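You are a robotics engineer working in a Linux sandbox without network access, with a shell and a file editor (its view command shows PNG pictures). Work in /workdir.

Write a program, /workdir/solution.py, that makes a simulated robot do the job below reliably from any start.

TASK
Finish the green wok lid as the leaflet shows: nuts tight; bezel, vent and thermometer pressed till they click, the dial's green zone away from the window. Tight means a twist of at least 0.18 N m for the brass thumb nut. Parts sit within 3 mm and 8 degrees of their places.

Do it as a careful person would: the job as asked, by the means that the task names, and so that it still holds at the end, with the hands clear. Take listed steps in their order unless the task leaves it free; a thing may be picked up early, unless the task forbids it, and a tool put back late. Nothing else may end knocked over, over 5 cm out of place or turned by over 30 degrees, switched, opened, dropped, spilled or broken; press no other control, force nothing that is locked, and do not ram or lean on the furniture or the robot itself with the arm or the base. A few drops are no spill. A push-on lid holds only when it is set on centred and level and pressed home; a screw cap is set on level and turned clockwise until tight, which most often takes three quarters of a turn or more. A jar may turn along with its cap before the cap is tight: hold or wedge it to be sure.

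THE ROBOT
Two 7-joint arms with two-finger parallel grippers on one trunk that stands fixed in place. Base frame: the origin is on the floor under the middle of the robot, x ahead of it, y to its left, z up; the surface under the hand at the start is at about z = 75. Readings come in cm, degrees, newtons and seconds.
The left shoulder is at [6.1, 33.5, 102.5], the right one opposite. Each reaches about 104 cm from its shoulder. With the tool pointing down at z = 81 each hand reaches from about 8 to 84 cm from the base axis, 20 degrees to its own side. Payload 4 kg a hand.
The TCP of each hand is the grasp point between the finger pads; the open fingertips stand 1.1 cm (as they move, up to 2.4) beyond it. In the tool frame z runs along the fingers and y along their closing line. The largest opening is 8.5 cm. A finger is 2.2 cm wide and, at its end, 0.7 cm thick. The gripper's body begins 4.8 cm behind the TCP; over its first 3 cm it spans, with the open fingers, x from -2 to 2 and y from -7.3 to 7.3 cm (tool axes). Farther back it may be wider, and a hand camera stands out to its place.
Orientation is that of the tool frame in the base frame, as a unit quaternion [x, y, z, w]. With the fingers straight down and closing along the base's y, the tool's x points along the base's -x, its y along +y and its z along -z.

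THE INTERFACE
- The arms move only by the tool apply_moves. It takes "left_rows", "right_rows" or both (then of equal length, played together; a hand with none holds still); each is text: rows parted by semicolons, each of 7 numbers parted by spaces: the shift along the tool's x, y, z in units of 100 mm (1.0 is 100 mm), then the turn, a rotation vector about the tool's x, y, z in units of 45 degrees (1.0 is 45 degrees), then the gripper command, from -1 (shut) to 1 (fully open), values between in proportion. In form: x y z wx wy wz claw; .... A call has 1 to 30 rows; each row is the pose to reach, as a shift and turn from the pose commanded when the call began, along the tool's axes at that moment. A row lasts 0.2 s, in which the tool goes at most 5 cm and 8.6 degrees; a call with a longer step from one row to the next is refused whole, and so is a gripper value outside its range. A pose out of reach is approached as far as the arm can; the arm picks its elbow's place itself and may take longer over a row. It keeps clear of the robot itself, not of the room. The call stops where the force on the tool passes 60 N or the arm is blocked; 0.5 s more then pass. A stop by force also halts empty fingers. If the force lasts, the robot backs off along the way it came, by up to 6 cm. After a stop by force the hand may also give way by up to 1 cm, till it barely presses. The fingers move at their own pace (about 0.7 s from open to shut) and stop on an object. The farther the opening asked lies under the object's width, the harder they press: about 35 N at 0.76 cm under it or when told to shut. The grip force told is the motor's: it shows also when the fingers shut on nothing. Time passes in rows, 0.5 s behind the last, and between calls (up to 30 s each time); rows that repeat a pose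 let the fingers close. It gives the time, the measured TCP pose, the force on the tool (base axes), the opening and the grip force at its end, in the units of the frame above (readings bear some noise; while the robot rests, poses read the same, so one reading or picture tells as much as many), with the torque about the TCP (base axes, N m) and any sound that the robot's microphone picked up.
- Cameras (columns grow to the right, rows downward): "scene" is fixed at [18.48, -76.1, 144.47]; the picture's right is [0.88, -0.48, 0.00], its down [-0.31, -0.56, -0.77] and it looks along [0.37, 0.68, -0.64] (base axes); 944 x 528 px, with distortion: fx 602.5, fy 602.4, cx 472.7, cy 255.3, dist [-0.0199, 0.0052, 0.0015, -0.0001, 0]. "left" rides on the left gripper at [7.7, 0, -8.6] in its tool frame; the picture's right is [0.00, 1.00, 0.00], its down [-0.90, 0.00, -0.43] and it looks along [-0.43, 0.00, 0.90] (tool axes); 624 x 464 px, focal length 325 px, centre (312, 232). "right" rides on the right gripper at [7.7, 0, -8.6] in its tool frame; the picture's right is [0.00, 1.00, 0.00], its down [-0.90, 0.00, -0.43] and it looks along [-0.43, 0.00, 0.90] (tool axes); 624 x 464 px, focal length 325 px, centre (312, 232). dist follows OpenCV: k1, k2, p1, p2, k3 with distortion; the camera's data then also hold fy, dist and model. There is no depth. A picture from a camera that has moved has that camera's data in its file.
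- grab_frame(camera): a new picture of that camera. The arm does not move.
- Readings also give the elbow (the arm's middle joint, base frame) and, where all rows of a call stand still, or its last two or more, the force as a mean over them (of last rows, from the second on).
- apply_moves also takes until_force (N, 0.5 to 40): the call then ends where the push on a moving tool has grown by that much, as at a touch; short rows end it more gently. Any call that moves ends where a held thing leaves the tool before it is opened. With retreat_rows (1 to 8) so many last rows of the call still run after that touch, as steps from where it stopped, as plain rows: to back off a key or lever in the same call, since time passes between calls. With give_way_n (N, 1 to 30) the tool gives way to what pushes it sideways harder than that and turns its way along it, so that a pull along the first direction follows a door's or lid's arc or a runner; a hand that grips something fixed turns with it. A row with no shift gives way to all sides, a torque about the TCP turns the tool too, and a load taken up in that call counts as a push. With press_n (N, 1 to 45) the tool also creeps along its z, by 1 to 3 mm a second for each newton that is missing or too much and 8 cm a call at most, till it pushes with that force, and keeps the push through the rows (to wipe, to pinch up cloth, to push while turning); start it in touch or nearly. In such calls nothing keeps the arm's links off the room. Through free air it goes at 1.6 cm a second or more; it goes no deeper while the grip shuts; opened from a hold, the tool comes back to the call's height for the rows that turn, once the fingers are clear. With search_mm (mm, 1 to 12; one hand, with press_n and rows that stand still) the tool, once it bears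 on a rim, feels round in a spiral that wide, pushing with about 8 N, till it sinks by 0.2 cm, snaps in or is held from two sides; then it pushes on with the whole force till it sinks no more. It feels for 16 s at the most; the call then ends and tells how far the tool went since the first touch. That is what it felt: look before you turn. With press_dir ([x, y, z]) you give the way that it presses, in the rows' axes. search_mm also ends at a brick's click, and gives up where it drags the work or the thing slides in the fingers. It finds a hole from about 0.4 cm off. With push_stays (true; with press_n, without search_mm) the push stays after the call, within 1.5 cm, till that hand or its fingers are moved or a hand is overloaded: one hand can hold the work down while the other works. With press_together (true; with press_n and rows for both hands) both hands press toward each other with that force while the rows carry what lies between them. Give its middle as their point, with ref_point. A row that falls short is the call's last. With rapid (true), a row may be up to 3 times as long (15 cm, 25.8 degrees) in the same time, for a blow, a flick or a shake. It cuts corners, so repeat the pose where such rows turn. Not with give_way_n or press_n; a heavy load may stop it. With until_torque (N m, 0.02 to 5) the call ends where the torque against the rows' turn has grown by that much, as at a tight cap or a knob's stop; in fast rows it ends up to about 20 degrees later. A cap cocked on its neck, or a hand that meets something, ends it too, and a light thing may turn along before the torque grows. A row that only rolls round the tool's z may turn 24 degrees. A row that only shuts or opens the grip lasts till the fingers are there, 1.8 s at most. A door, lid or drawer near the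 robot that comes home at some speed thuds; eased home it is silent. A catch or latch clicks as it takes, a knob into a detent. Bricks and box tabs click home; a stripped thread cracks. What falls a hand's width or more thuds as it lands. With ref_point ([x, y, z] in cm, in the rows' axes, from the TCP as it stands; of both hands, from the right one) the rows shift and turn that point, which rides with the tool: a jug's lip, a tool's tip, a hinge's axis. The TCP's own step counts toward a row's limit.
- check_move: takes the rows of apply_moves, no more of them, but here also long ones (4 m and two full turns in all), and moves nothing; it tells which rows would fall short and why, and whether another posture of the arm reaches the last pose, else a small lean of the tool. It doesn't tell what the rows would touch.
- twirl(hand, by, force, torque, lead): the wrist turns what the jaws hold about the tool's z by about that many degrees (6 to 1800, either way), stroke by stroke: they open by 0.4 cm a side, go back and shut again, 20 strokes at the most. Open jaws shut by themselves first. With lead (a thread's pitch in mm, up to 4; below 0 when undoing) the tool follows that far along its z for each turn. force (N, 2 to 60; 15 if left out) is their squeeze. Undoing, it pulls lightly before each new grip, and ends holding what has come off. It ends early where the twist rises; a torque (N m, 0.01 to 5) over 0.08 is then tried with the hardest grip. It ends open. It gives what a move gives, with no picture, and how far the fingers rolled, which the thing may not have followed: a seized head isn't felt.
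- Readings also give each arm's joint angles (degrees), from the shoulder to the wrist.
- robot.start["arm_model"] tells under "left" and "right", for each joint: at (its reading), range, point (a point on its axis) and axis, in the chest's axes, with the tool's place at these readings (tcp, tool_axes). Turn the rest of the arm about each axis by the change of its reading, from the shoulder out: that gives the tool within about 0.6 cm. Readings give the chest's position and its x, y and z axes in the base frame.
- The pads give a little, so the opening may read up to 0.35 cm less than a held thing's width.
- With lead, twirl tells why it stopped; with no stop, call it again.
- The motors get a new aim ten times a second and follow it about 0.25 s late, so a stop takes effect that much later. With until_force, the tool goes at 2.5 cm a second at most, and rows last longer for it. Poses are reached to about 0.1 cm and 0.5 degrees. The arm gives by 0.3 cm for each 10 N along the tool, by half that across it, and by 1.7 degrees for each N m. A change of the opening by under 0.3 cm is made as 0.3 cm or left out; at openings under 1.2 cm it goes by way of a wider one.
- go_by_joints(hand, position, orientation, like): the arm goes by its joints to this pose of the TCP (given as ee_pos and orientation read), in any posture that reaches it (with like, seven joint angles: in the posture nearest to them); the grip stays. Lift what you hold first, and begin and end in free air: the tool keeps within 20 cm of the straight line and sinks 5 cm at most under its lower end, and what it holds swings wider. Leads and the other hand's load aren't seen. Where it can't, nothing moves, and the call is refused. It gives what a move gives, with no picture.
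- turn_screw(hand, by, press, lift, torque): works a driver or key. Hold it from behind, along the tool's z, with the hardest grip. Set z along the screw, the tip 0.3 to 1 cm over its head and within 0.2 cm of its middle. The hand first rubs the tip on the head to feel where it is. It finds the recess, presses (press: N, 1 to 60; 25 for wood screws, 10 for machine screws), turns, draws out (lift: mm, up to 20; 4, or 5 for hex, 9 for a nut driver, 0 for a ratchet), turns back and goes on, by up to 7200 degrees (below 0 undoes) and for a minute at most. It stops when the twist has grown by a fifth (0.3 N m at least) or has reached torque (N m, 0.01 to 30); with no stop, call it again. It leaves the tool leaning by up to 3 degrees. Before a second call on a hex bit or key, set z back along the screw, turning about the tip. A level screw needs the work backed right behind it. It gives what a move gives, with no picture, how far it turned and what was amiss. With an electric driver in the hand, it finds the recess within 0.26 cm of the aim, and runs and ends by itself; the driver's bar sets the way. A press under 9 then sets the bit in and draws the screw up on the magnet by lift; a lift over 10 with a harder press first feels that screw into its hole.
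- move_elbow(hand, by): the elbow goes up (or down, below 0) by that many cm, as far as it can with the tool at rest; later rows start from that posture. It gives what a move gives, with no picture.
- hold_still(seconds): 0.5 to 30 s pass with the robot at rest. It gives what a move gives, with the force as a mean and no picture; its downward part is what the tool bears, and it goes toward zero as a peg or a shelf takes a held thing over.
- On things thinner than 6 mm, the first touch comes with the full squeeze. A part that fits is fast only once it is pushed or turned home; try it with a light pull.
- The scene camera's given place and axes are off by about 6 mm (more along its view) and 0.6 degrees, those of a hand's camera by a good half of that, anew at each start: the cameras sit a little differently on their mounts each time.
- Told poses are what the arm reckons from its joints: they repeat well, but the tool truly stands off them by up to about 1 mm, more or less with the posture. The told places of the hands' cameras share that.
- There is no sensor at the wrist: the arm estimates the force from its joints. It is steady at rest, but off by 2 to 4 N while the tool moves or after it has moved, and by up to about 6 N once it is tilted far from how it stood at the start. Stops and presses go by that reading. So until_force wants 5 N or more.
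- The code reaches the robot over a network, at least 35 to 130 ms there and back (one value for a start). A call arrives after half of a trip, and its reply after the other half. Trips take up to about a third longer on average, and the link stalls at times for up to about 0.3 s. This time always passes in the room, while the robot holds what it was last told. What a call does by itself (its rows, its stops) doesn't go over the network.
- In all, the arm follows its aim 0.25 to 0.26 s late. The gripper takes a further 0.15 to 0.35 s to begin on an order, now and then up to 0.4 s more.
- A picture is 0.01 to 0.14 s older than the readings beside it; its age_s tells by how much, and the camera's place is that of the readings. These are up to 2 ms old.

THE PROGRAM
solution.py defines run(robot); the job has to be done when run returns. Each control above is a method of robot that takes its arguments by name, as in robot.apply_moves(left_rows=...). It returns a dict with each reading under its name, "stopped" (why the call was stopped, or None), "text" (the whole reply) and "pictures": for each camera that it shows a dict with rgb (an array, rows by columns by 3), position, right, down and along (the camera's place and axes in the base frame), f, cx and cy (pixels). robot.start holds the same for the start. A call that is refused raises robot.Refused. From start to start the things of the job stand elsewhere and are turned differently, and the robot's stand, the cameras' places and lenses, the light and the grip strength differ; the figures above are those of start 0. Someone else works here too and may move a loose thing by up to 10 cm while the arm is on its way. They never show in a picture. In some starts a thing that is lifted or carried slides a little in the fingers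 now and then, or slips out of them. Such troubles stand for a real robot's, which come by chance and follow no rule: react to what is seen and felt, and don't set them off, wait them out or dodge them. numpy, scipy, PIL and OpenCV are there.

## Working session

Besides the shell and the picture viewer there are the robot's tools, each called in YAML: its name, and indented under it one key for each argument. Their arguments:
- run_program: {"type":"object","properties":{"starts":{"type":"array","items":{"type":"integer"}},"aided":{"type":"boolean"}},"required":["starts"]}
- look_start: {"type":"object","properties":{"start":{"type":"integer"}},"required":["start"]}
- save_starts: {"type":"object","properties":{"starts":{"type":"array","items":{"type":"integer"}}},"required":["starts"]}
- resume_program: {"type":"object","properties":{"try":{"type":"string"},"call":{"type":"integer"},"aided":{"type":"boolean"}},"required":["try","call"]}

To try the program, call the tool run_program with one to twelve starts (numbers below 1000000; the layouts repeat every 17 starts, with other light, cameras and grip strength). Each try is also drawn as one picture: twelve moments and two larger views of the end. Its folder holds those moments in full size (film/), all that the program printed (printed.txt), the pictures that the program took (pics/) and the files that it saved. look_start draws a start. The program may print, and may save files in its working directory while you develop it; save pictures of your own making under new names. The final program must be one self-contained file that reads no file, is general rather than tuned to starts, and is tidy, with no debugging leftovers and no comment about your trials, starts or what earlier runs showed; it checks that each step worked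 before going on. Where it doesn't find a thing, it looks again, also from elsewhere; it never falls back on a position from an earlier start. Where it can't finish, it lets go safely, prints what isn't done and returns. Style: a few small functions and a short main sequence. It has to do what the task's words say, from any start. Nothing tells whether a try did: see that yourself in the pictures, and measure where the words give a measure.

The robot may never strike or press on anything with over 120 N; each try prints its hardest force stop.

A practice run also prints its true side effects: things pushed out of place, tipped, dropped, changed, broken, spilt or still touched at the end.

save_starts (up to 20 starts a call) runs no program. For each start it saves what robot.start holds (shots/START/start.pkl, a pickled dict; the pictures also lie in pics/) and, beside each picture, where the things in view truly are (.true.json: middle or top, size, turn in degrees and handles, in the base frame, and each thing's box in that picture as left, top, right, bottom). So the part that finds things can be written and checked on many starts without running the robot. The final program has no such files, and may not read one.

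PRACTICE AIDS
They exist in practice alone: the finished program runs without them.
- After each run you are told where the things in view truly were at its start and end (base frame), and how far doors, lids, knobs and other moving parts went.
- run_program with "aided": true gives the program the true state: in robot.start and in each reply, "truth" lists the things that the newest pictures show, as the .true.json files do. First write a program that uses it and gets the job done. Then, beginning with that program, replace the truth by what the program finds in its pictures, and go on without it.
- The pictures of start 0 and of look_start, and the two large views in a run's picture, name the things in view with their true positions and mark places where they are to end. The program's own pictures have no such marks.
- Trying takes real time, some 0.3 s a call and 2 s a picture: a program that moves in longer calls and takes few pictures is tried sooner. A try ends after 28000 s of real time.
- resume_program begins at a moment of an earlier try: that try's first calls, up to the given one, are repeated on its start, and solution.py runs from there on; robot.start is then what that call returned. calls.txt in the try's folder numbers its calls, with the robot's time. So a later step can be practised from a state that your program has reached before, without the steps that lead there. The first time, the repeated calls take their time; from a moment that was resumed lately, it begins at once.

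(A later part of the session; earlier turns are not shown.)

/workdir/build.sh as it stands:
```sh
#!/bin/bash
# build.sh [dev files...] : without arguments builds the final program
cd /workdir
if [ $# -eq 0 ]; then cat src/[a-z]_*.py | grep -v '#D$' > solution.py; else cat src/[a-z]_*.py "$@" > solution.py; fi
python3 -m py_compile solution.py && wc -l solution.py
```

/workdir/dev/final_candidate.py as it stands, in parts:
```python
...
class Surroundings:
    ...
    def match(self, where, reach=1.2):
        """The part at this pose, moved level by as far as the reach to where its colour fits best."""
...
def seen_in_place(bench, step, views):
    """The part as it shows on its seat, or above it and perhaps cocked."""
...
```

```bash
cd /workdir; python3 - <<'EOF'
import glob,re,numpy as np,collections
rows=[]
for f in sorted(glob.glob('runs/02[46]_start*/log.txt')+glob.glob('runs/01[78]_start*/log.txt')):
    run=f.split('/')[1]; L=open(f).read().split('\n'); name=''
    for i,l in enumerate(L):
        m=re.match(r'===== fetch (\w+)',l)
        if m: name=m.group(1)
        m=re.search(r' F \[(.*?)\]',l)
        if m:
            F=np.linalg.norm(np.array(m.group(1).split(),float)); u=re.search(r'until_force=(\S+)',l)
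            rows.append((F,run,name,u and u.group(1),l[:230],L[i-1][:200]))
rows.sort(key=lambda r:-r[0])
for r in rows[:8]: print('%.0f'%r[0],*r[1:4]); print('     ',r[5]); print('     ',r[4])
for u in '7','33','40':
    v=np.array([r[0] for r in rows if r[3]==u]); print(u,len(v),np.percentile(v,[50,90,99,100]).round(0))
EOF
grep -h -o "| [a-zA-Z][a-z ,]*" runs/02[46]_start*/log.txt runs/01[78]_start*/log.txt | sort | uniq -c | sort -rn | head -20
```

```text
42 017_start68 valve 33
      after search: left 0.33 lateral [0.27 0.02]
        #279 t656 apply left_rows=30 until_force=33 [73.63 -0.55 81.95] F [-16.   5.  39.] Tz -0.12 w2.35/37 q [ -1  89 -75  24  26  76  84] |  left joints allow a turn about the tool's z of: [90.0, -270.0] heard: snap
35 017_start72 thermometer 33
      after lower: left 1.24 lateral [-0.02  0.01]
        #187 t441 apply left_rows=30 until_force=33 [72.   -1.53 82.01] F [-13.   7.  32.] Tz 0.05 w3.97/44 q [ 21  67 -27  39  29  66 -22] |  left joints allow a turn about the tool's z of: [200.0, -170.0] heard: snap
32 026_start138 thermometer 33
      after lower: left 0.79 lateral [ 0.06 -0.01]
        #96 t190 apply left_rows=30 until_force=33 [72.98 -0.49 81.93] F [-10.   7.  30.] Tz -0.03 w3.96/31 q [ 23  66 -14  38  17  65 -18] |  left joints allow a turn about the tool's z of: [200.0, -170.0]
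31 024_start121 thermometer 33
      after lower: left 0.76 lateral [ 0.08 -0.01]
        #89 t180 apply left_rows=30 until_force=33 [73.21 -0.49 81.93] F [-9.  5. 29.] Tz 0.26 w4.02/29 q [ 24  68 -14  36  16  67 -17] |  left joints allow a turn about the tool's z of: [200.0, -170.0]
30 026_start145 thermometer 33
      after lower: left 1.24 lateral [-0.09 -0.01]
        #92 t183 apply left_rows=30 until_force=33 [ 67.66 -10.21  81.97] F [-6.  2. 29.] Tz 0.13 w4.01/30 q [ 32  68 -16  36  18  67 -17] |  left joints allow a turn about the tool's z of: [200.0, -170.0]
14 024_start119 grommet None
      after lower: left 0.37 lateral [ 0.09 -0.04]
        #120 t256 apply left_rows=5 press_n=10 search_mm=3 press_dir=[-0.36, 0.01, 0.93] [73.24 -1.82 82.37] F [-6. -2. 12.] Tz 0.09 w2.39/34 q [ 20  60 -16  56  19  44  -9] |  left joints allow a turn about the tool's z of: [200.0, -20
13 026_start139 washer None
      after lower: left 4.81 lateral [0.03 0.01]
        #168 t370 apply right_rows=5 press_n=10 search_mm=3 press_dir=[-0.23, -0.0, 0.97] [69.51 -2.74 81.99] F [-6. -5. 10.] Tz 0.28 w2.49/32 q [ 10  62 -32  55  24  58  24] |  right joints allow a turn about the tool's z of: [230.0, -
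12 017_start68 valve None
      after lower: left 0.44 lateral [0.02 0.02]
        #278 t650 apply left_rows=5 press_n=10 search_mm=3 press_dir=[-0.74, 0.0, 0.68] [73.69 -0.53 82.85] F [-7. -2. 10.] Tz 0.04 w2.33/38 q [  0  88 -75  24  27  77  83] |  left joints allow a turn about the tool's z of: [90.0, -270.
7 1277 [2. 5. 7. 9.]
33 204 [ 4.  6. 32. 42.]
40 9 [1. 5. 5. 5.]
    463 | stopped in row 
    121 | the twist at the wrist rose to the torque asked for fingers rolled
      1 | the grip shut on nothing fingers rolled
```

```bash
cd /workdir; cp solution.py dev/final_candidate2.py; ./build.sh dev/head.py
```

```text
1751 solution.py
```

run_program:
  starts: [156,159,160,161,162,163,164,165,166,167,168,173]
  aided: false

```text
start 156: the program ran to its end; ended at 1021 s after 322 calls; force stops 0; side effects: none; picture: runs/028_start156/film.png
truly, at the start (base frame, cm): green wok lid middle [69.6, -7.7, 80.5], turned -89.0 degrees; orange window seal middle [63.1, 23.3, 77.0], turned -90.0 degrees; window pane middle [70.9, 23.3, 77.0], turned -90.0 degrees; heat shield middle [80.8, -31.5, 76.3], turned -90.0 degrees; beech lid bar middle [75.2, -35.0, 75.8], turned -83.0 degrees; white heat washer middle [50.5, -2.1, 75.4], turned -153.0 degrees; black lid post middle [49.5, -17.5, 76.4], turned -24.0 degrees; white heat washer middle [62.4, -36.6, 75.4], turned -2.0 degrees; black lid post middle [48.6, -25.4, 76.4], turned -51.0 degrees; window bezel middle [61.4, 31.6, 75.6], turned -110.0 degrees; black vent grommet middle [79.3, 31.1, 75.7], turned 37.0 degrees; red steam valve middle [72.8, 15.9, 76.8], turned -76.0 degrees; lid thermometer middle [43.3, 3.4, 76.8], turned -150.0 degrees; brass thumb nut middle [63.4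, -49.4, 75.7], turned 170.0 degrees; brass thumb nut middle [69.1, -29.5, 75.7], turned 28.0 degrees; eye nut middle [61.3, 44.4, 77.0], turned -90.0 degrees
truly, at the end (base frame, cm): green wok lid middle [67.3, -7.4, 80.5], turned -89.0 degrees; window pane middle [61.8, -7.4, 80.2], turned -134.0 degrees; heat shield middle [67.3, -7.4, 80.4], turned -89.0 degrees; beech lid bar middle [67.2, -7.3, 84.2], turned -89.0 degrees; black lid post middle [67.2, -2.2, 82.0], turned -6.0 degrees; black lid post middle [67.4, -12.5, 82.0], turned -39.0 degrees; window bezel middle [61.7, -7.5, 80.2], turned -159.0 degrees; black vent grommet middle [73.0, -3.3, 79.7], turned 15.0 degrees; red steam valve middle [73.0, -3.3, 80.6], turned -85.0 degrees; lid thermometer middle [72.9, -10.9, 78.9], turned -90.0 degrees; brass thumb nut middle [67.2, -2.2, 85.6], turned -172.0 degrees; brass thumb nut middle [67.3, -12.6, 85.6], turned 6.0 degrees; eye nut middle [61.3, 51.2, 77.0], turned -90.0 degrees; eye nut middle [61.3, 58.0, 77.0], turned -90.0 degrees; eye nut middle [61.3, 44.4, 77.0], turned -90.0 degrees; black grip end middle [68.3, 51.2, 76.5], turned -90.0 degrees
pane: the pane has left the fingers
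The lid is finished.

start 159: the program ran to its end; ended at 991 s after 311 calls; force stops 0; side effects: none; picture: runs/028_start159/film.png
truly, at the start (base frame, cm): green wok lid middle [50.7, 1.8, 80.5], turned -174.0 degrees; orange window seal middle [58.1, 33.3, 77.0], turned -90.0 degrees; window pane middle [66.3, 32.7, 77.0], turned -89.0 degrees; heat shield middle [75.8, -21.5, 76.3], turned -90.0 degrees; beech lid bar middle [78.0, -34.3, 75.8], turned 167.0 degrees; white heat washer middle [53.0, -23.0, 75.4], turned -7.0 degrees; black lid post middle [76.9, 14.0, 76.4], turned -155.0 degrees; white heat washer middle [84.4, -24.5, 75.4], turned -151.0 degrees; black lid post middle [75.8, -11.1, 76.4], turned 153.0 degrees; window bezel middle [75.1, 30.3, 76.4], turned 1.0 degrees; black vent grommet middle [64.8, 43.4, 75.7], turned -125.0 degrees; red steam valve middle [77.5, 3.8, 76.0], turned -55.0 degrees; lid thermometer middle [74.6, 42.3, 76.8], turned -13.0 degrees; brass thumb nut middle [68.1, -19.8, 75.7], turned -71.0 degrees; brass thumb nut middle [60.1, -19.6, 75.7], turned -34.0 degrees; eye nut middle [56.3, 54.4, 77.0], turned -90.0 degrees
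truly, at the end (base frame, cm): green wok lid middle [50.7, 1.9, 80.5], turned -173.0 degrees; window pane middle [50.1, 7.3, 80.2], turned -120.0 degrees; heat shield middle [50.7, 1.9, 80.4], turned 7.0 degrees; black lid post middle [55.9, 2.5, 82.0], turned -167.0 degrees; window bezel middle [50.0, 7.4, 80.2], turned -21.0 degrees; black vent grommet middle [55.4, -3.4, 79.7], turned -73.0 degrees; red steam valve middle [55.4, -3.4, 80.6], turned -108.0 degrees; lid thermometer middle [47.8, -4.1, 78.9], turned -173.0 degrees
grommet: the grommet has left the fingers
The lid is finished.

start 160: the program ran to its end; ended at 944 s after 277 calls; force stops 0; side effects: none; picture: runs/028_start160/film.png
truly, at the start (base frame, cm): green wok lid middle [49.2, 0.8, 80.5], turned 92.0 degrees; orange window seal middle [58.1, 33.3, 77.0], turned -90.0 degrees; window pane middle [65.2, 33.1, 77.0], turned -96.0 degrees; heat shield middle [75.3, -21.5, 76.3], turned -91.0 degrees; beech lid bar middle [68.1, -19.6, 75.8], turned -93.0 degrees; white heat washer middle [54.9, -23.9, 75.4], turned -50.0 degrees; black lid post middle [58.6, -34.4, 76.4], turned 71.0 degrees; white heat washer middle [82.6, -26.4, 75.4], turned 77.0 degrees; black lid post middle [76.0, 3.0, 76.4], turned -25.0 degrees; window bezel middle [77.7, 29.7, 76.2], turned 145.0 degrees; black vent grommet middle [61.8, 41.1, 75.7], turned 67.0 degrees; red steam valve middle [77.2, 19.8, 76.0], turned 32.0 degrees; lid thermometer middle [68.7, 8.7, 76.8], turned -66.0 degrees; brass thumb nut middle [62.9, -23.4, 75.7], turned 74.0 degrees; brass thumb nut middle [66.5, -1.9, 75.7], turned 78.0 degrees
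truly, at the end (base frame, cm): green wok lid middle [48.9, 1.0, 80.5], turned 91.0 degrees; window pane middle [54.4, 1.0, 80.2], turned -136.0 degrees; heat shield middle [48.9, 1.0, 80.4], turned -89.0 degrees; beech lid bar middle [48.9, 1.1, 84.2], turned -89.0 degrees; black lid post middle [49.0, -4.2, 82.0], turned 109.0 degrees; black lid post middle [48.9, 6.2, 82.0], turned -34.0 degrees; window bezel middle [54.5, 1.1, 80.2], turned 147.0 degrees; black vent grommet middle [43.2, -3.1, 79.7], turned 17.0 degrees; red steam valve middle [43.2, -3.1, 80.6], turned -7.0 degrees; lid thermometer middle [43.3, 4.5, 78.9], turned 89.0 degrees; brass thumb nut middle [49.0, -4.2, 85.6], turned 68.0 degrees; brass thumb nut middle [48.8, 6.2, 85.6], turned 57.0 degrees; eye nut middle [56.3, 54.4, 77.0], turned -90.0 degrees; eye nut middle [56.3, 61.2, 77.0], turned -90.0 degrees; eye nut middle [56.3, 68.0, 77.0], turned -90.0 degrees; green grip end middle [63.3, 54.4, 76.5], turned -90.0 degrees
The lid is finished.

start 161: the program ran to its end; ended at 916 s after 283 calls; force stops 0; side effects: none; picture: runs/028_start161/film.png
truly, at the start (base frame, cm): green wok lid middle [60.3, -11.0, 80.5], turned -90.0 degrees; orange window seal middle [53.8, 18.1, 77.0], turned -96.0 degrees; window pane middle [60.9, 17.8, 77.0], turned -85.0 degrees; heat shield middle [70.8, -36.5, 76.3], turned -90.0 degrees; beech lid bar middle [59.2, -50.5, 75.8], turned 16.0 degrees; white heat washer middle [58.8, -37.6, 75.4], turned -40.0 degrees; black lid post middle [65.0, -36.3, 76.4], turned 94.0 degrees; white heat washer middle [75.6, -30.0, 75.4], turned 166.0 degrees; black lid post middle [36.5, -37.2, 76.4], turned 157.0 degrees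; window bezel middle [65.7, 30.1, 75.6], turned -94.0 degrees; black vent grommet middle [66.8, 17.9, 76.5], turned 108.0 degrees; red steam valve middle [52.8, 5.7, 76.0], turned -27.0 degrees; lid thermometer middle [85.0, 15.3, 76.8], turned -128.0 degrees; brass thumb nut middle [37.8, -14.3, 75.7], turned 40.0 degrees; brass thumb nut middle [46.3, -40.4, 75.7], turned -45.0 degrees; eye nut middle [51.3, 39.4, 77.0], turned -90.0 degrees
truly, at the end (base frame, cm): green wok lid middle [60.4, -10.8, 80.5], turned -90.0 degrees; window pane middle [54.9, -10.9, 80.2], turned -115.0 degrees; heat shield middle [60.4, -10.9, 80.4], turned -90.0 degrees; beech lid bar middle [60.4, -10.8, 84.2], turned 90.0 degrees; black lid post middle [60.4, -5.7, 82.0], turned 124.0 degrees; black lid post middle [60.5, -16.0, 82.0], turned 177.0 degrees; window bezel middle [54.8, -10.8, 80.2], turned -130.0 degrees; black vent grommet middle [66.2, -6.9, 79.7], turned 88.0 degrees; red steam valve middle [66.2, -6.9, 80.6], turned -45.0 degrees; lid thermometer middle [66.0, -14.5, 78.9], turned -90.0 degrees; brass thumb nut middle [60.4, -5.6, 85.6], turned 32.0 degrees; brass thumb nut middle [60.4, -16.0, 85.6], turned -44.0 degrees; eye nut middle [51.3, 53.0, 77.0], turned -90.0 degrees; eye nut middle [51.3, 46.2, 77.0], turned -90.0 degrees; beech grip end middle [58.3, 53.0, 76.5], turned -90.0 degrees; eye nut middle [51.3, 39.4, 77.0], turned -90.0 degrees
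The lid is finished.

start 162: the program ran to its end; ended at 1016 s after 324 calls; force stops 0; side effects: none; picture: runs/028_start162/film.png
truly, at the start (base frame, cm): green wok lid middle [62.3, -6.3, 80.5], turned -94.0 degrees; orange window seal middle [53.1, 23.3, 77.0], turned -90.0 degrees; window pane middle [60.9, 23.3, 77.0], turned -90.0 degrees; heat shield middle [70.8, -31.5, 76.3], turned -90.0 degrees; beech lid bar middle [63.8, -30.5, 75.8], turned -107.0 degrees; white heat washer middle [54.4, -42.1, 75.4], turned 39.0 degrees; black lid post middle [41.5, -1.8, 76.4], turned -133.0 degrees; white heat washer middle [52.8, -26.4, 75.4], turned -10.0 degrees; black lid post middle [36.6, -13.1, 76.4], turned 112.0 degrees; window bezel middle [74.3, 22.8, 76.1], turned -69.0 degrees; black vent grommet middle [45.5, 12.3, 75.7], turned -155.0 degrees; red steam valve middle [55.6, 29.7, 76.0], turned 134.0 degrees; lid thermometer middle [74.0, 13.7, 76.8], turned -57.0 degrees; brass thumb nut middle [47.2, -28.2, 75.7], turned 57.0 degrees; brass thumb nut middle [59.3, -43.9, 75.7], turned -72.0 degrees; wok lid leaflet middle [89.2, -10.6, 88.3], turned -88.0 degrees
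truly, at the end (base frame, cm): green wok lid middle [62.3, -6.0, 80.5], turned -95.0 degrees; window pane middle [56.7, -5.6, 80.2], turned -114.0 degrees; heat shield middle [62.2, -6.0, 80.4], turned -95.0 degrees; beech lid bar middle [62.2, -6.0, 84.2], turned -95.0 degrees; black lid post middle [61.9, -11.2, 82.0], turned -158.0 degrees; black lid post middle [62.7, -0.8, 82.0], turned 138.0 degrees; window bezel middle [56.7, -5.6, 80.2], turned -98.0 degrees; black vent grommet middle [68.4, -2.5, 79.7], turned -84.0 degrees; red steam valve middle [68.4, -2.5, 80.6], turned 80.0 degrees; lid thermometer middle [67.5, -10.0, 78.9], turned -94.0 degrees; brass thumb nut middle [61.8, -11.2, 85.6], turned 48.0 degrees; brass thumb nut middle [62.7, -0.8, 85.6], turned -57.0 degrees; eye nut middle [51.3, 51.2, 77.0], turned -90.0 degrees; eye nut middle [51.3, 58.0, 77.0], turned -90.0 degrees; eye nut middle [51.3, 44.4, 77.0], turned -90.0 degrees; black grip end middle [58.3, 51.2, 76.5], turned -90.0 degrees
The lid is finished.

start 163: the program ran to its end; ended at 850 s after 346 calls; force stops 0; side effects: none; picture: runs/028_start163/film.png
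truly, at the start (base frame, cm): green wok lid middle [60.8, -12.0, 80.5], turned 180.0 degrees; orange window seal middle [53.4, 17.8, 77.0], turned -81.0 degrees; window pane middle [61.6, 17.9, 77.0], turned -100.0 degrees; heat shield middle [70.8, -36.5, 76.3], turned -90.0 degrees; beech lid bar middle [60.5, -45.0, 75.8], turned 113.0 degrees; white heat washer middle [45.9, -34.2, 75.4], turned -69.0 degrees; black lid post middle [41.9, -40.7, 76.4], turned -42.0 degrees; white heat washer middle [31.0, -26.5, 75.4], turned -2.0 degrees; black lid post middle [53.6, -30.8, 76.4], turned -72.0 degrees; window bezel middle [72.3, 10.5, 76.3], turned 66.0 degrees; black vent grommet middle [42.9, 1.7, 75.7], turned -157.0 degrees; red steam valve middle [46.0, 19.4, 76.0], turned 107.0 degrees; lid thermometer middle [80.2, 24.7, 76.8], turned -128.0 degrees; brass thumb nut middle [41.8, -23.9, 75.7], turned -163.0 degrees; brass thumb nut middle [40.8, -47.5, 75.7], turned -73.0 degrees; eye nut middle [51.3, 39.4, 77.0], turned -90.0 degrees
truly, at the end (base frame, cm): green wok lid middle [60.9, -12.0, 80.5], turned 180.0 degrees; window pane middle [60.9, -6.3, 80.2], turned -121.0 degrees; beech lid bar middle [60.5, -45.0, 75.8], turned 113.0 degrees; white heat washer middle [66.1, -12.0, 79.9], turned -52.0 degrees; black lid post middle [41.9, -40.7, 76.4], turned -42.0 degrees; white heat washer middle [24.1, -27.4, 75.4], turned -9.0 degrees; black lid post middle [53.6, -30.8, 76.4], turned -72.0 degrees; window bezel middle [60.9, -6.4, 80.2], turned 47.0 degrees; black vent grommet middle [64.8, -17.8, 79.7], turned 175.0 degrees; red steam valve middle [64.8, -17.8, 80.6], turned 66.0 degrees; lid thermometer middle [57.3, -17.6, 78.9],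 turned 179.0 degrees; brass thumb nut middle [41.8, -23.9, 75.7], turned -163.0 degrees; brass thumb nut middle [40.8, -47.5, 75.7], turned -73.0 degrees; eye nut middle [51.3, 46.2, 77.0], turned -90.0 degrees; beech grip end middle [58.3, 53.0, 76.5], turned -90.0 degrees; eye nut middle [51.3, 39.4, 77.0], turned -90.0 degrees
washer: the fingers did not get the washer
washer: the washer is not to be seen
washer: the washer is not where it seemed to be
washer: the washer is not to be seen
washer: the washer is not to be seen
washer: the washer is not where it seemed to be
washer: the washer is not to be seen
washer: the washer is not to be seen
Not done: washer, shield, post, post, bar, nut, nut

start 164: the program ran to its end; ended at 1095 s after 345 calls; force stops 0; side effects: none; picture: runs/028_start164/film.png
truly, at the start (base frame, cm): green wok lid middle [62.5, -7.5, 80.5], turned -89.0 degrees; orange window seal middle [53.1, 23.3, 77.0], turned -90.0 degrees; window pane middle [60.9, 23.3, 77.0], turned -90.0 degrees; heat shield middle [70.8, -31.5, 76.3], turned -90.0 degrees; beech lid bar middle [61.8, -43.0, 75.8], turned 54.0 degrees; white heat washer middle [48.4, -34.4, 75.4], turned -97.0 degrees; black lid post middle [58.7, -26.1, 76.4], turned -44.0 degrees; white heat washer middle [30.4, -22.6, 75.4], turned 35.0 degrees; black lid post middle [58.3, -32.6, 76.4], turned 112.0 degrees; window bezel middle [81.3, 17.5, 75.6], turned -11.0 degrees; black vent grommet middle [80.7, 29.8, 75.7], turned 92.0 degrees; red steam valve middle [52.7, 11.5, 76.0], turned -70.0 degrees; lid thermometer middle [40.4, 14.7, 76.8], turned -69.0 degrees; brass thumb nut middle [37.2, -6.5, 75.7], turned 32.0 degrees; brass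 thumb nut middle [39.2, -14.7, 75.7], turned 44.0 degrees; wok lid leaflet middle [88.1, -12.0, 88.3], turned -90.0 degrees
truly, at the end (base frame, cm): green wok lid middle [62.5, -7.4, 80.5], turned -89.0 degrees; window pane middle [56.9, -7.5, 80.2], turned -120.0 degrees; heat shield middle [62.4, -7.4, 80.4], turned -89.0 degrees; beech lid bar middle [62.4, -7.5, 84.2], turned 91.0 degrees; black lid post middle [62.4, -2.2, 82.0], turned -22.0 degrees; black lid post middle [62.6, -12.6, 82.0], turned 133.0 degrees; window bezel middle [56.9, -7.5, 80.2], turned 160.0 degrees; black vent grommet middle [68.2, -3.3, 79.7], turned 64.0 degrees; red steam valve middle [68.2, -3.3, 80.6], turned -90.0 degrees; lid thermometer middle [68.1, -10.9, 78.9], turned -90.0 degrees; brass thumb nut middle [62.5, -12.6, 85.6], turned -20.0 degrees; brass thumb nut middle [62.4, -2.2, 85.6], turned 36.0 degrees
bezel: the bezel has left the fingers
The lid is finished.

start 165: the program ran to its end; ended at 906 s after 285 calls; force stops 0; side effects: none; picture: runs/028_start165/film.png
truly, at the start (base frame, cm): green wok lid middle [64.2, 5.0, 80.5], turned -2.0 degrees; orange window seal middle [58.1, 33.3, 77.0], turned -90.0 degrees; window pane middle [65.8, 33.4, 77.0], turned -85.0 degrees; heat shield middle [75.8, -21.5, 76.3], turned -90.0 degrees; beech lid bar middle [65.5, -18.0, 75.8], turned -99.0 degrees; white heat washer middle [57.1, -25.8, 75.4], turned -80.0 degrees; black lid post middle [53.6, -37.4, 76.4], turned 125.0 degrees; white heat washer middle [86.4, -18.0, 75.4], turned 159.0 degrees; black lid post middle [51.3, -31.6, 76.4], turned -86.0 degrees; window bezel middle [52.5, 43.5, 75.6], turned 17.0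 degrees; black vent grommet middle [50.2, 28.6, 75.7], turned 104.0 degrees; red steam valve middle [68.1, 42.2, 76.0], turned 98.0 degrees; lid thermometer middle [62.2, 26.2, 77.6], turned 144.0 degrees; brass thumb nut middle [57.7, -14.8, 75.7], turned 166.0 degrees; brass thumb nut middle [73.5, -34.3, 75.7], turned -170.0 degrees
truly, at the end (base frame, cm): green wok lid middle [64.2, 4.9, 80.5], turned -2.0 degrees; window pane middle [63.9, -0.7, 80.2], turned -117.0 degrees; heat shield middle [64.2, 4.9, 80.4], turned 178.0 degrees; beech lid bar middle [64.2, 5.0, 84.2], turned 178.0 degrees; black lid post middle [59.0, 5.2, 82.0], turned 163.0 degrees; black lid post middle [69.4, 4.8, 82.0], turned 11.0 degrees; window bezel middle [64.0, -0.7, 80.2], turned -28.0 degrees; black vent grommet middle [60.4, 10.9, 79.7], turned 80.0 degrees; red steam valve middle [60.4, 10.9, 80.6], turned 66.0 degrees; lid thermometer middle [68.0, 10.4, 78.9], turned -3.0 degrees; brass thumb nut middle [69.4, 4.7, 85.6], turned -146.0 degrees; brass thumb nut middle [59.0, 5.1, 85.6], turned -161.0 degrees; eye nut middle [56.3, 54.4, 77.0], turned -90.0 degrees; eye nut middle [56.3, 61.2, 77.0], turned -90.0 degrees; green grip end middle [63.3, 54.4, 76.5], turned -90.0 degrees; black grip end middle [63.3, 61.2, 76.5], turned -90.0 degrees
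The lid is finished.

start 166: the program ran to its end; ended at 952 s after 302 calls; force stops 0; side effects: none; picture: runs/028_start166/film.png
truly, at the start (base frame, cm): green wok lid middle [60.3, -6.0, 80.5], turned -90.0 degrees; orange window seal middle [53.1, 23.3, 77.0], turned -90.0 degrees; window pane middle [60.9, 23.3, 77.0], turned -90.0 degrees; heat shield middle [70.8, -31.5, 76.3], turned -90.0 degrees; beech lid bar middle [62.0, -34.9, 75.8], turned -107.0 degrees; white heat washer middle [52.2, -33.3, 75.4], turned -151.0 degrees; black lid post middle [38.8, -4.1, 76.4], turned -93.0 degrees; white heat washer middle [76.7, -24.1, 75.4], turned 136.0 degrees; black lid post middle [54.1, -45.6, 76.4], turned 175.0 degrees; window bezel middle [46.9, 14.7, 76.1], turned -103.0 degrees; black vent grommet middle [58.7, 10.5, 76.1], turned 174.0 degrees; red steam valve middle [58.4, 17.8, 76.8], turned -136.0 degrees; lid thermometer middle [38.2, 14.6, 76.8], turned -64.0 degrees; brass thumb nut middle [41.7, -23.5, 75.7], turned 179.0 degrees; brass thumb nut middle [55.1, -26.5, 75.7], turned -124.0 degrees; eye nut middle [51.3, 44.4, 77.0], turned -90.0 degrees
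truly, at the end (base frame, cm): green wok lid middle [60.1, -5.8, 80.5], turned -90.0 degrees; window pane middle [54.4, -5.9, 80.2], turned -120.0 degrees; heat shield middle [60.1, -5.8, 80.4], turned -90.0 degrees; beech lid bar middle [60.0, -5.9, 84.2], turned -89.0 degrees; black lid post middle [60.0, -0.7, 82.0], turned -104.0 degrees; black lid post middle [60.2, -11.1, 82.0], turned -144.0 degrees; window bezel middle [54.5, -5.9, 80.2], turned -135.0 degrees; black vent grommet middle [65.8, -1.8, 79.7], turned 91.0 degrees; red steam valve middle [65.8, -1.8, 80.6], turned -146.0 degrees; lid thermometer middle [65.7, -9.4, 78.9], turned -88.0 degrees; brass thumb nut middle [60.1, -11.0, 85.6], turned 158.0 degrees; brass thumb nut middle [60.0, -0.6, 85.6], turned -134.0 degrees; eye nut middle [51.3, 51.2, 77.0], turned -90.0 degrees; eye nut middle [51.3, 58.0, 77.0], turned -90.0 degrees; eye nut middle [51.3, 44.4, 77.0], turned -90.0 degrees; black grip end middle [58.3, 51.2, 76.5], turned -90.0 degrees
The lid is finished.

start 167: the program ran to its end; ended at 1005 s after 303 calls; force stops 0; side effects: none; picture: runs/028_start167/film.png
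truly, at the start (base frame, cm): green wok lid middle [65.3, -6.0, 80.5], turned -90.0 degrees; orange window seal middle [58.1, 23.3, 77.0], turned -90.0 degrees; window pane middle [65.9, 23.3, 77.0], turned -90.0 degrees; heat shield middle [75.8, -31.5, 76.3], turned -90.0 degrees; beech lid bar middle [64.9, -36.0, 75.8], turned -78.0 degrees; white heat washer middle [52.2, -27.8, 75.4], turned 70.0 degrees; black lid post middle [57.4, -28.2, 76.4], turned -88.0 degrees; white heat washer middle [44.6, -41.7, 75.4], turned 112.0 degrees; black lid post middle [46.9, -12.7, 76.4], turned 74.0 degrees; window bezel middle [73.6, 27.6, 76.3], turned -165.0 degrees; black vent grommet middle [70.6, 12.5, 76.5], turned -92.0 degrees; red steam valve middle [48.2, 2.1, 76.0], turned -54.0 degrees; lid thermometer middle [47.0, 28.9, 76.8], turned -122.0 degrees; brass thumb nut middle [85.1, -38.6, 75.7], turned 75.0 degrees; brass thumb nut middle [54.3, -36.4, 75.7], turned 166.0 degrees; eye nut middle [56.3, 44.4, 77.0], turned -90.0 degrees
truly, at the end (base frame, cm): green wok lid middle [64.7, -6.1, 80.5], turned -88.0 degrees; window pane middle [59.2, -6.3, 80.2], turned -118.0 degrees; heat shield middle [64.7, -6.1, 80.4], turned -87.0 degrees; beech lid bar middle [64.6, -6.0, 84.2], turned -88.0 degrees; black lid post middle [64.9, -11.3, 82.0], turned -65.0 degrees; black lid post middle [64.4, -0.9, 82.0], turned 79.0 degrees; window bezel middle [59.1, -6.3, 80.2], turned 150.0 degrees; black vent grommet middle [70.3, -1.8, 79.7], turned -18.0 degrees; red steam valve middle [70.3, -1.8, 80.6], turned -80.0 degrees; lid thermometer middle [70.4, -9.5, 78.9], turned -88.0 degrees; brass thumb nut middle [64.9, -11.3, 85.6], turned 99.0 degrees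; brass thumb nut middle [64.4, -0.9, 85.6], turned 143.0 degrees; beech long grip middle [70.8, 51.2, 78.1], turned -90.0 degrees; black long grip middle [70.8, 58.0, 78.1], turned -90.0 degrees; green long grip middle [70.8, 44.4, 78.1], turned -90.0 degrees
The lid is finished.

start 168: the program ran to its end; ended at 901 s after 281 calls; force stops 0; side effects: none; picture: runs/028_start168/film.png
truly, at the start (base frame, cm): green wok lid middle [62.6, -3.0, 80.5], turned -87.0 degrees; orange window seal middle [53.1, 28.3, 77.0], turned -90.0 degrees; window pane middle [60.7, 27.8, 77.0], turned -95.0 degrees; heat shield middle [70.8, -26.5, 76.3], turned -90.0 degrees; beech lid bar middle [60.2, -30.5, 75.8], turned -87.0 degrees; white heat washer middle [80.4, -34.8, 75.4], turned -153.0 degrees; black lid post middle [54.5, -25.0, 76.4], turned -88.0 degrees; white heat washer middle [37.6, -18.5, 75.4], turned 109.0 degrees; black lid post middle [45.3, -24.2, 76.4], turned 117.0 degrees; window bezel middle [36.6, 30.4, 75.6], turned -152.0 degrees; black vent grommet middle [39.8, -8.6, 75.7], turned -162.0 degrees; red steam valve middle [40.9, 8.0, 76.0], turned -49.0 degrees; lid thermometer middle [40.4, 17.6, 76.8], turned 160.0 degrees; brass thumb nut middle [63.0, -42.8, 75.7], turned 66.0 degrees; brass thumb nut middle [31.9, -18.2, 75.7], turned 101.0 degrees
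truly, at the end (base frame, cm): green wok lid middle [62.5, -2.7, 80.5], turned -87.0 degrees; window pane middle [57.0, -3.0, 80.2], turned -123.0 degrees; heat shield middle [62.5, -2.7, 80.4], turned -88.0 degrees; beech lid bar middle [62.4, -2.8, 84.2], turned -88.0 degrees; black lid post middle [62.7, -7.9, 82.0], turned 129.0 degrees; window bezel middle [56.9, -3.0, 80.2], turned 176.0 degrees; black vent grommet middle [68.1, 1.5, 79.7], turned 129.0 degrees; red steam valve middle [68.1, 1.5, 80.6], turned -36.0 degrees; lid thermometer middle [68.3, -6.1, 78.9], turned -87.0 degrees; brass thumb nut middle [62.3, 2.5, 85.6], turned 106.0 degrees; black grip end middle [58.3, 56.2, 76.5], turned -90.0 degrees; beech grip end middle [58.3, 63.0, 76.5], turned -90.0 degrees; beech long grip middle [65.8, 56.2, 78.1], turned -90.0 degrees; green long grip middle [65.8, 49.4, 78.1], turned -90.0 degrees; black long grip middle [65.8, 63.0, 78.1], turned -90.0 degrees
The lid is finished.

start 173: the program ran to its end; ended at 981 s after 319 calls; force stops 0; side effects: none; picture: runs/028_start173/film.png
truly, at the start (base frame, cm): green wok lid middle [69.6, -7.7, 80.5], turned -89.0 degrees; orange window seal middle [63.1, 23.3, 77.0], turned -90.0 degrees; window pane middle [70.9, 23.3, 77.0], turned -90.0 degrees; heat shield middle [80.8, -31.5, 76.3], turned -90.0 degrees; beech lid bar middle [75.2, -35.0, 75.8], turned -83.0 degrees; white heat washer middle [50.5, -2.1, 75.4], turned -153.0 degrees; black lid post middle [49.5, -17.5, 76.4], turned -24.0 degrees; white heat washer middle [62.4, -36.6, 75.4], turned -2.0 degrees; black lid post middle [48.6, -25.4, 76.4], turned -51.0 degrees; window bezel middle [61.4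, 31.6, 75.6], turned -110.0 degrees; black vent grommet middle [79.3, 31.1, 75.7], turned 37.0 degrees; red steam valve middle [72.8, 15.9, 76.8], turned -76.0 degrees; lid thermometer middle [43.3, 3.4, 76.8], turned -150.0 degrees; brass thumb nut middle [63.4, -49.4, 75.7], turned 170.0 degrees; brass thumb nut middle [69.1, -29.5, 75.7], turned 28.0 degrees
truly, at the end (base frame, cm): green wok lid middle [67.4, -7.9, 80.5], turned -89.0 degrees; window pane middle [61.8, -8.0, 80.2], turned -118.0 degrees; heat shield middle [67.4, -7.9, 80.4], turned -89.0 degrees; beech lid bar middle [67.3, -7.8, 84.2], turned -89.0 degrees; black lid post middle [67.3, -2.7, 82.0], turned -5.0 degrees; black lid post middle [67.5, -13.1, 82.0], turned -40.0 degrees; window bezel middle [61.8, -8.0, 80.2], turned -125.0 degrees; black vent grommet middle [73.1, -3.8, 79.7], turned 15.0 degrees; red steam valve middle [73.1, -3.8, 80.6], turned -85.0 degrees; lid thermometer middle [73.0, -11.4, 78.9], turned -91.0 degrees; brass thumb nut middle [67.3, -2.7, 85.6], turned -140.0 degrees; brass thumb nut middle [67.4, -13.1, 85.6], turned 4.0 degrees; eye nut middle [61.3, 51.2, 77.0], turned -90.0 degrees; eye nut middle [61.3, 58.0, 77.0], turned -90.0 degrees; eye nut middle [61.3, 44.4, 77.0], turned -90.0 degrees; black grip end middle [68.3, 51.2, 76.5], turned -90.0 degrees
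nut: the nut is not where it was
The lid is finished.
```

```bash
cd /workdir; grep -n "SETBACK\|=====\|DONE" runs/028_start163/log.txt | tail -16 | cut -c1-220; n=$(grep -n "did not get" runs/028_start163/log.txt | head -1 | cut -d: -f1); sed -n "$((n-12)),$((n+45))p" runs/028_start163/log.txt | cut -c1-200; grep -v '#D$' src/h_bench.py | sed -n 1,128p
```

```text
174:DONE thermometer
175:===== fetch grommet right cost 0.6 from [43.05  1.8  75.  ] ax[-0.  0.] h0.0 held [-0.   -0.    3.14] ax[-0.  0.] h-40.0 leans 0 0
205:DONE grommet
206:===== fetch valve right cost 0.0 from [46.12 19.47 74.99] ax[-0.  0.] h0.0 held [0.   0.   3.31] ax[-0. -0.] h-20.0 leans 0 0
235:DONE valve
236:===== fetch washer right cost 1.2 from [ 45.94 -34.05  74.98] ax[ 0. -0.] h0.0 held [-0.   -0.    2.48] ax[ 0. -0.] h-0.0 leans 0 0
263:DONE washer
264:===== fetch washer left cost 3.3 from [ 31.19 -26.42  74.99] ax[0. 0.] h0.0 held [-0.    0.    2.48] ax[ 0. -0.] h-80.0 leans 0 0
278:SETBACK washer the fingers did not get the washer
313:SETBACK washer the washer is not to be seen
353:SETBACK washer the washer is not where it seemed to be
389:SETBACK washer the washer is not to be seen
424:SETBACK washer the washer is not to be seen
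464:SETBACK washer the washer is not where it seemed to be
499:SETBACK washer the washer is not to be seen
533:SETBACK washer the washer is not to be seen
  #148 t297 apply left_rows=26 [ 31.23 -26.4   81.89] F [-3.  0.  0.] Tz -0.03 w3.60/0 q [ 54  62 -34  54  31  72  -3] |  left joints allow a turn about the tool's z of: [190.0, -200.0]
  #149 look left v44
sighted 1.64 [-0.15 -0.05  0.  ] [ 31.05 -26.47  74.99] ax[0. 0.] h-0.0
  #150 t298 apply left_rows=4 [ 31.07 -26.57  79.48] F [-0.  0.  0.] Tz -0.02 w3.60/0 q [ 54  64 -35  55  33  69  -4] |  left joints allow a turn about the tool's z of: [190.0, -210.0]
  #151 t300 apply left_rows=3 [ 31.04 -26.4   79.49] F [-1. -1. -0.] Tz 0.03 w3.60/0 q [ 54  64 -35  55  33  69  -4] |  left joints allow a turn about the tool's z of: [190.0, -210.0]
  #152 t301 apply left_rows=3 [ 30.99 -26.49  79.49] F [-0. -1.  0.] Tz 0.05 w3.60/0 q [ 54  64 -35  56  33  69  -4] |  left joints allow a turn about the tool's z of: [190.0, -210.0]
  #153 t303 apply left_rows=7 until_force=7 [ 31.02 -26.49  77.42] F [-2.  0.  3.] Tz 0.02 w3.60/0 q [ 54  65 -34  56  34  67  -4] |  left joints allow a turn about the tool's z of: [190.0, -210.0]
  #154 t304 apply left_rows=1 [ 31.05 -26.48  77.45] F [-1.  0.  3.] Tz 0.06 w1.79/0 q [ 54  65 -34  56  34  67  -4] |  left joints allow a turn about the tool's z of: [190.0, -210.0]
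  #155 t306 apply left_rows=1 [ 31.04 -26.48  77.44] F [-2.  0.  2.] Tz 0.07 w3.60/0 q [ 54  65 -34  56  34  67  -4] |  left joints allow a turn about the tool's z of: [190.0, -210.0]
  #156 t306 apply left_rows=2 until_force=7 [ 31.04 -26.5   77.29] F [-2.  2.  6.] Tz 0.13 w3.60/0 q [ 54  65 -34  56  34  67  -4] |  left joints allow a turn about the tool's z of: [190.0, -210.0]
  #157 t308 apply left_rows=1 [ 31.02 -26.67  77.43] F [-1.  1.  8.] Tz 0.08 w1.85/1 q [ 54  65 -34  56  34  67  -5] |  left joints allow a turn about the tool's z of: [190.0, -210.0]
  #158 t310 apply left_rows=1 [ 31.   -26.64  77.42] F [0. 1. 2.] Tz 0.06 w3.60/0 q [ 54  66 -34  56  34  67  -4] |  left joints allow a turn about the tool's z of: [190.0, -210.0]
SETBACK washer the fingers did not get the washer
  #159 t316 apply left_rows=28 [43.94 53.88 97.03] F [-1. -1.  1.] Tz -0.01 w3.60/0 q [-36  22 -10  94   3  65  -2] |  left joints allow a turn about the tool's z of: [240.0, -240.0]
  #160 t317 apply left_rows=1 [44.07 53.44 98.02] F [-1.  0. -0.] Tz 0.04 w3.60/0 q [-35  21 -10  94   4  66  -3] |  left joints allow a turn about the tool's z of: [240.0, -240.0]
  #161 t319 apply left_rows=7 [ 47.02  44.06 100.98] F [-2.  1. -1.] Tz 0.00 w8.52/0 q [-28  19 -17  91   6  71   9] |  left joints allow a turn about the tool's z of: [220.0, -200.0]
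  #162 look left v45
  #163 t322 apply left_rows=11 [ 46.96  15.96 101.01] F [-1.  2. -1.] Tz 0.03 w8.52/0 q [  5  22 -25  88  10  72 -32] |  left joints allow a turn about the tool's z of: [250.0, -160.0]
  #164 look left v46
  #165 t324 apply left_rows=8 [ 65.05  21.95 101.05] F [-1. -1.  1.] Tz 0.01 w8.52/0 q [  1  27 -19  86  21  46 -27] |  left joints allow a turn about the tool's z of: [230.0, -210.0]
  #166 look left v47
  #167 t327 apply left_rows=10 [ 64.96  46.01 101.01] F [-1. -0.  2.] Tz 0.06 w8.52/0 q [-32  28 -26  85  10  45   7] |  left joints allow a turn about the tool's z of: [200.0, -230.0]
  #168 look left v48
  #169 t329 apply left_rows=9 [43.96 53.5  98.05] F [-0.  0.  0.] Tz 0.00 w8.52/0 q [-40  21 -16  94   6  66  -6] |  left joints allow a turn about the tool's z of: [240.0, -240.0]
  #170 t331 apply right_rows=7 [ 47.08 -43.98 100.97] F [-0. -0.  0.] Tz -0.08 w8.52/0 q [-31  20 -23  91   8  71   7] |  right joints allow a turn about the tool's z of: [200.0, -220.0]
  #171 look right v49
  #172 t334 apply right_rows=10 [ 46.95 -15.98 101.08] F [ 0. -0.  1.] Tz -0.05 w8.52/0 q [  2  23 -29  88  12  72 -33] |  right joints allow a turn about the tool's z of: [160.0, -250.0]
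  #173 look right v50
  #174 t336 apply right_rows=8 [ 65.   -22.05 101.03] F [-0.  0.  2.] Tz -0.10 w8.52/0 q [ -2  27 -24  86  25  47 -30] |  right joints allow a turn about the tool's z of: [210.0, -230.0]
  #175 look right v51
  #176 t339 apply right_rows=9 [ 64.99 -45.99 100.97] F [-1. -0.  1.] Tz 0.00 w8.52/0 q [-35  29 -31  84  14  46   4] |  right joints allow a turn about the tool's z of: [230.0, -200.0]
  #177 look right v52
survey lid 0.63 [ 60.95 -11.91  75.  ] ax[-0.01 -0.01] h179.4 board 0.60 [60.46 14.64 75.  ] ax[-0.01  0.  ] h0.1
    shield 1.70 [ 70.85 -36.37  76.19] ax[-0.  0.] h90.0 sure 
    nut 1.53 [ 41.82 -23.76  74.99] ax[-0. -0.] h-0.0 sure 
    bar 1.51 [ 60.58 -44.94  75.  ] ax[0. 0.] h112.6 sure 
    post 1.47 [ 41.89 -40.61  74.98] ax[0.   0.01] h-0.0 sure 
    post 1.46 [ 53.6  -30.74  74.97] ax[-0. -0.] h-0.0 sure 
    nut 1.45 [ 40.9  -47.37  74.99] ax[0. 0.] h-0.0 sure 
    post 0.88 [58.35 46.26 77.8 ] ax[ 0. -0.] h0.0  x
    shield 0.84 [89.44 55.97 75.  ] ax[-0. -0.] h0.8  x
  #178 t360 apply right_rows=13 [ 56.36 -11.9   88.48] F [-0. -0.  0.] Tz -0.04 w8.52/0 q [ 11  42 -21  78  16  62 -49] |  right joints allow a turn about the tool's z of: [180.0, -260.0]
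  #179 look right v53
  #180 t365 apply right_rows=20 [54.66 -7.98 87.41] F [-1.  0.  2.] Tz -0.06 w8.52/0 q [ 22  54 -37  70  49  85  40] |  right joints allow a turn about the tool's z of: [280.0, -140.0]
  #181 look right v54
lid met 0.56 [ 60.87 -11.93  74.98] ax[ 0.12 -0.08] h179.7
in place? met 0.20 colour 0.13 [-0.06 -0.08  4.23] ax[8.24 6.98] h-0.4 408 [0.09 0.09 0.08 0.08 0.06 0.07 0.06 0.08]
SETBACK washer the washer is not to be seen
  #182 t377 apply right_rows=22 [ 43.61 -53.43  97.91] F [-0.  0.  1.] Tz -0.10 w8.52/0 q [-41  21 -16  94   6  66  -6] |  right joints allow a turn about the tool's z of: [240.0, -240.0]
  #183 t380 apply left_rows=9 [ 46.1   31.07 101.06] F [-3.  1.  0.] Tz 0.05 w8.52/0 q [-20  18 -29  95   9  70 -12] |  left joints allow a turn about the tool's z of: [240.0, -170.0]
  #184 look left v55
  #185 t383 apply left_rows=11 [ 46.03   2.97 100.89] F [ 0. -1.  2.] Tz 0.01 w8.52/0 q [ 19  31 -31  76  16  77 -50] |  left joints allow a turn about the tool's z of: [260.0, -140.0]
  #186 look left v56
  #187 t385 apply left_rows=8 [ 63.97   9.07 101.06] F [-1. -1. -1.] Tz 0.10 w8.52/0 q [ 14  32 -24  77  32  55 -47] |  left joints allow a turn about the tool's z of: [240.0, -190.0]
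  #188 look left v57
  #189 t388 apply left_rows=9 [ 63.93  33.   100.98] F [-1.  0. -1.] Tz -0.07 w8.52/0 q [-21  25 -30  90  21  43 -17] |  left joints allow a turn about the tool's z of: [220.0, -220.0]
  #190 look left v58
  #191 t391 apply left_rows=11 [44.11 53.52 97.91] F [-0. -0.  1.] Tz 0.07 w8.52/0 q [-45  22 -23  93   9  66  -8] |  left joints allow a turn about the tool's z of: [240.0, -180.0]


# ---------------------------------------------------------------- keeping track of the table

LOOKOUTS = [(50, 38, 0), (50, 10, 0), (68, 16, 25), (68, 40, 25)]


class Bench:
    """The arms and what is known of the table: the lid with what is mounted on it, the fixtures and the loose parts."""

    def __init__(self, robot):
        self.arms = [Arm(robot, side) for side in ('left', 'right')]
        self.lid, self.fixtures, self.parts, self.done, self.tours = None, {}, [], [], 0

    @property
    def holder(self):
        return next((arm for arm in self.arms if arm.load), None)

    @property
    def wanted(self):
        return [step.name for step in STEPS if step not in self.done]

    @property
    def assembly(self):
        return Group(*SHAPES['lid'].members, *[(SHAPES[step.name], (*step.spot, step.seat)) for step in self.done])

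    @property
    def flat_lid(self):
        return pose([*self.lid.where[:2, 3], TABLE], turn(UP, heading(self.lid.where[:3, 0])))

    @property
    def ground(self):
        return Relief([self.lid, self.fixtures['board']])

    def things(self, but=None):
        return [thing for thing in (self.lid, *self.fixtures.values(), *self.parts) if thing and thing is not but]

    def relief(self, but=None):
        return Relief(self.things(but))

    def tick_off(self, step):
        self.done.append(step)
        self.lid.shape = self.assembly

    def forget_one(self, step):
        """The step's part is on its place: no find there is a loose part, nor is one more of its kind than are left."""
        self.parts = [part for part in self.parts if distance(part.where, step.on(self.lid)) > 1.4]
        alike = sorted((part for part in self.parts if part.name == step.name), key=lambda part: -part.score)
        for part in alike[self.wanted.count(step.name) - 1:]:
            self.parts.remove(part)

    def go(self, arm, tool):
        """Takes one arm to a pose, once the other is out of its way."""
        relief = self.relief()
        for other in self.arms:
            if other is not arm:
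                other.park(relief)
        arm.travel(tool, relief)

    def park(self):
        for arm in self.arms:
            arm.park(self.relief())

    def tour(self):
        """Pictures of the whole table, each time from other places than the last."""
        back, inward = np.array([(0, 0), (3, -6), (4, 7)][self.tours % 3])
        self.tours += 1
        views = []
        for arm, (x, y, pitch) in itertools.product(self.arms, LOOKOUTS):
            arm.width = arm.width if arm.load else FULL_OPENING
            self.go(arm, pose([x - back, (y - inward) * arm.sign, TABLE + 26], tool_axes(180, pitch)))
            views.append(arm.look())
        return views

    def survey(self):
        """Finds everything afresh."""
        views, last_seen, angles = self.tour(), [], range(0, 360, 10)
        if self.lid:
            last_seen, angles = [self.flat_lid], heading(self.lid.where[:3, 0]) + np.arange(-40, 41, 10)
        lid = fitted_all_round(find_patch('lid', 'green', views, (0,)), self.assembly, views, angles, last_seen)
        board = find_patch('board', 'pine', views, range(0, 180, 10))
        board = fitted_all_round(board, board.shape, views, (0, 180))
        if lid.score < BARELY_MET:
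            raise Setback('the lid is not made out')
        self.lid = lid
        self.fixtures.update(board=board, leaflet=find_patch('leaflet', 'print', views, range(-10, 11, 2)))
        self.find_loose_parts(views)

    def find_loose_parts(self, views):
        """Keeps the clearest finds of each kind, as many as are still to be mounted."""
        found = [replace(part, score=RECOGNISED + 0.1, sure=False) for part in self.parts if part.camouflaged]
        wanted, ground, self.parts = self.wanted, self.ground, []
        if self.holder:
            wanted.remove(self.holder.load.name)
        mounted = [Thing(step.name, step.on(self.lid)) for step in self.done]
        found += [part for name in dict.fromkeys(wanted) for part in find_parts(name, views, ground, self.things())]
        for part in sorted(found, key=lambda part: -part.score):
            alike = [other for other in mounted if KINDS[other.name].colour == KINDS[part.name].colour]
            taken = any(other.covers(part.middle) or part.covers(other.middle) for other in self.parts)
            taken |= any(other.covers(part.middle) for other in alike)
            if part.score > FAINT and part.name in wanted and not taken:
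                wanted.remove(part.name)
                self.parts.append(part)
                if part.name == 'shield' and part.score > SURE and part.where[2, 3] > TABLE + 1:
                    self.fixtures.setdefault('stand', Thing('stand', part.where))

    def views_of(self, point):
        """Two close pictures of a point, from different sides."""
        aims = itertools.product(range(0, 360, 15), (-25, 0, 25))
        tools = np.array([pose(point, tool_axes(*aim)) @ pose([0.5, 0, -8.5]) for aim in aims])
        lifts = np.maximum(self.relief().lift_needed(tools, hand_points(FULL_OPENING))[:, -1], 0)
        tools[:, 2, 3] += lifts
        rays = (tools @ MOUNT)[:, :3, 2]
        costs = np.array([arm.strain(tools) + lifts + distance(arm.tool, tools[0]) / 100 for arm in self.arms])
        costs = costs[:, :, None] + costs[:, None] + np.abs(angle_between(rays[:, None], rays) - 65) / 8
        index, *pair = np.unravel_index(costs.argmin(), costs.shape)
        if not np.isfinite(costs.min()):
            raise Setback('it is out of reach')
        arm, views = self.arms[index], []
        arm.width = FULL_OPENING
        for tool in tools[pair]:
            self.go(arm, tool)
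            views.append(arm.look())
        return views

    def scrutinise(self, part):
        """Makes sure from nearby where a part is and how it lies."""
        views = self.views_of(part.middle)
```

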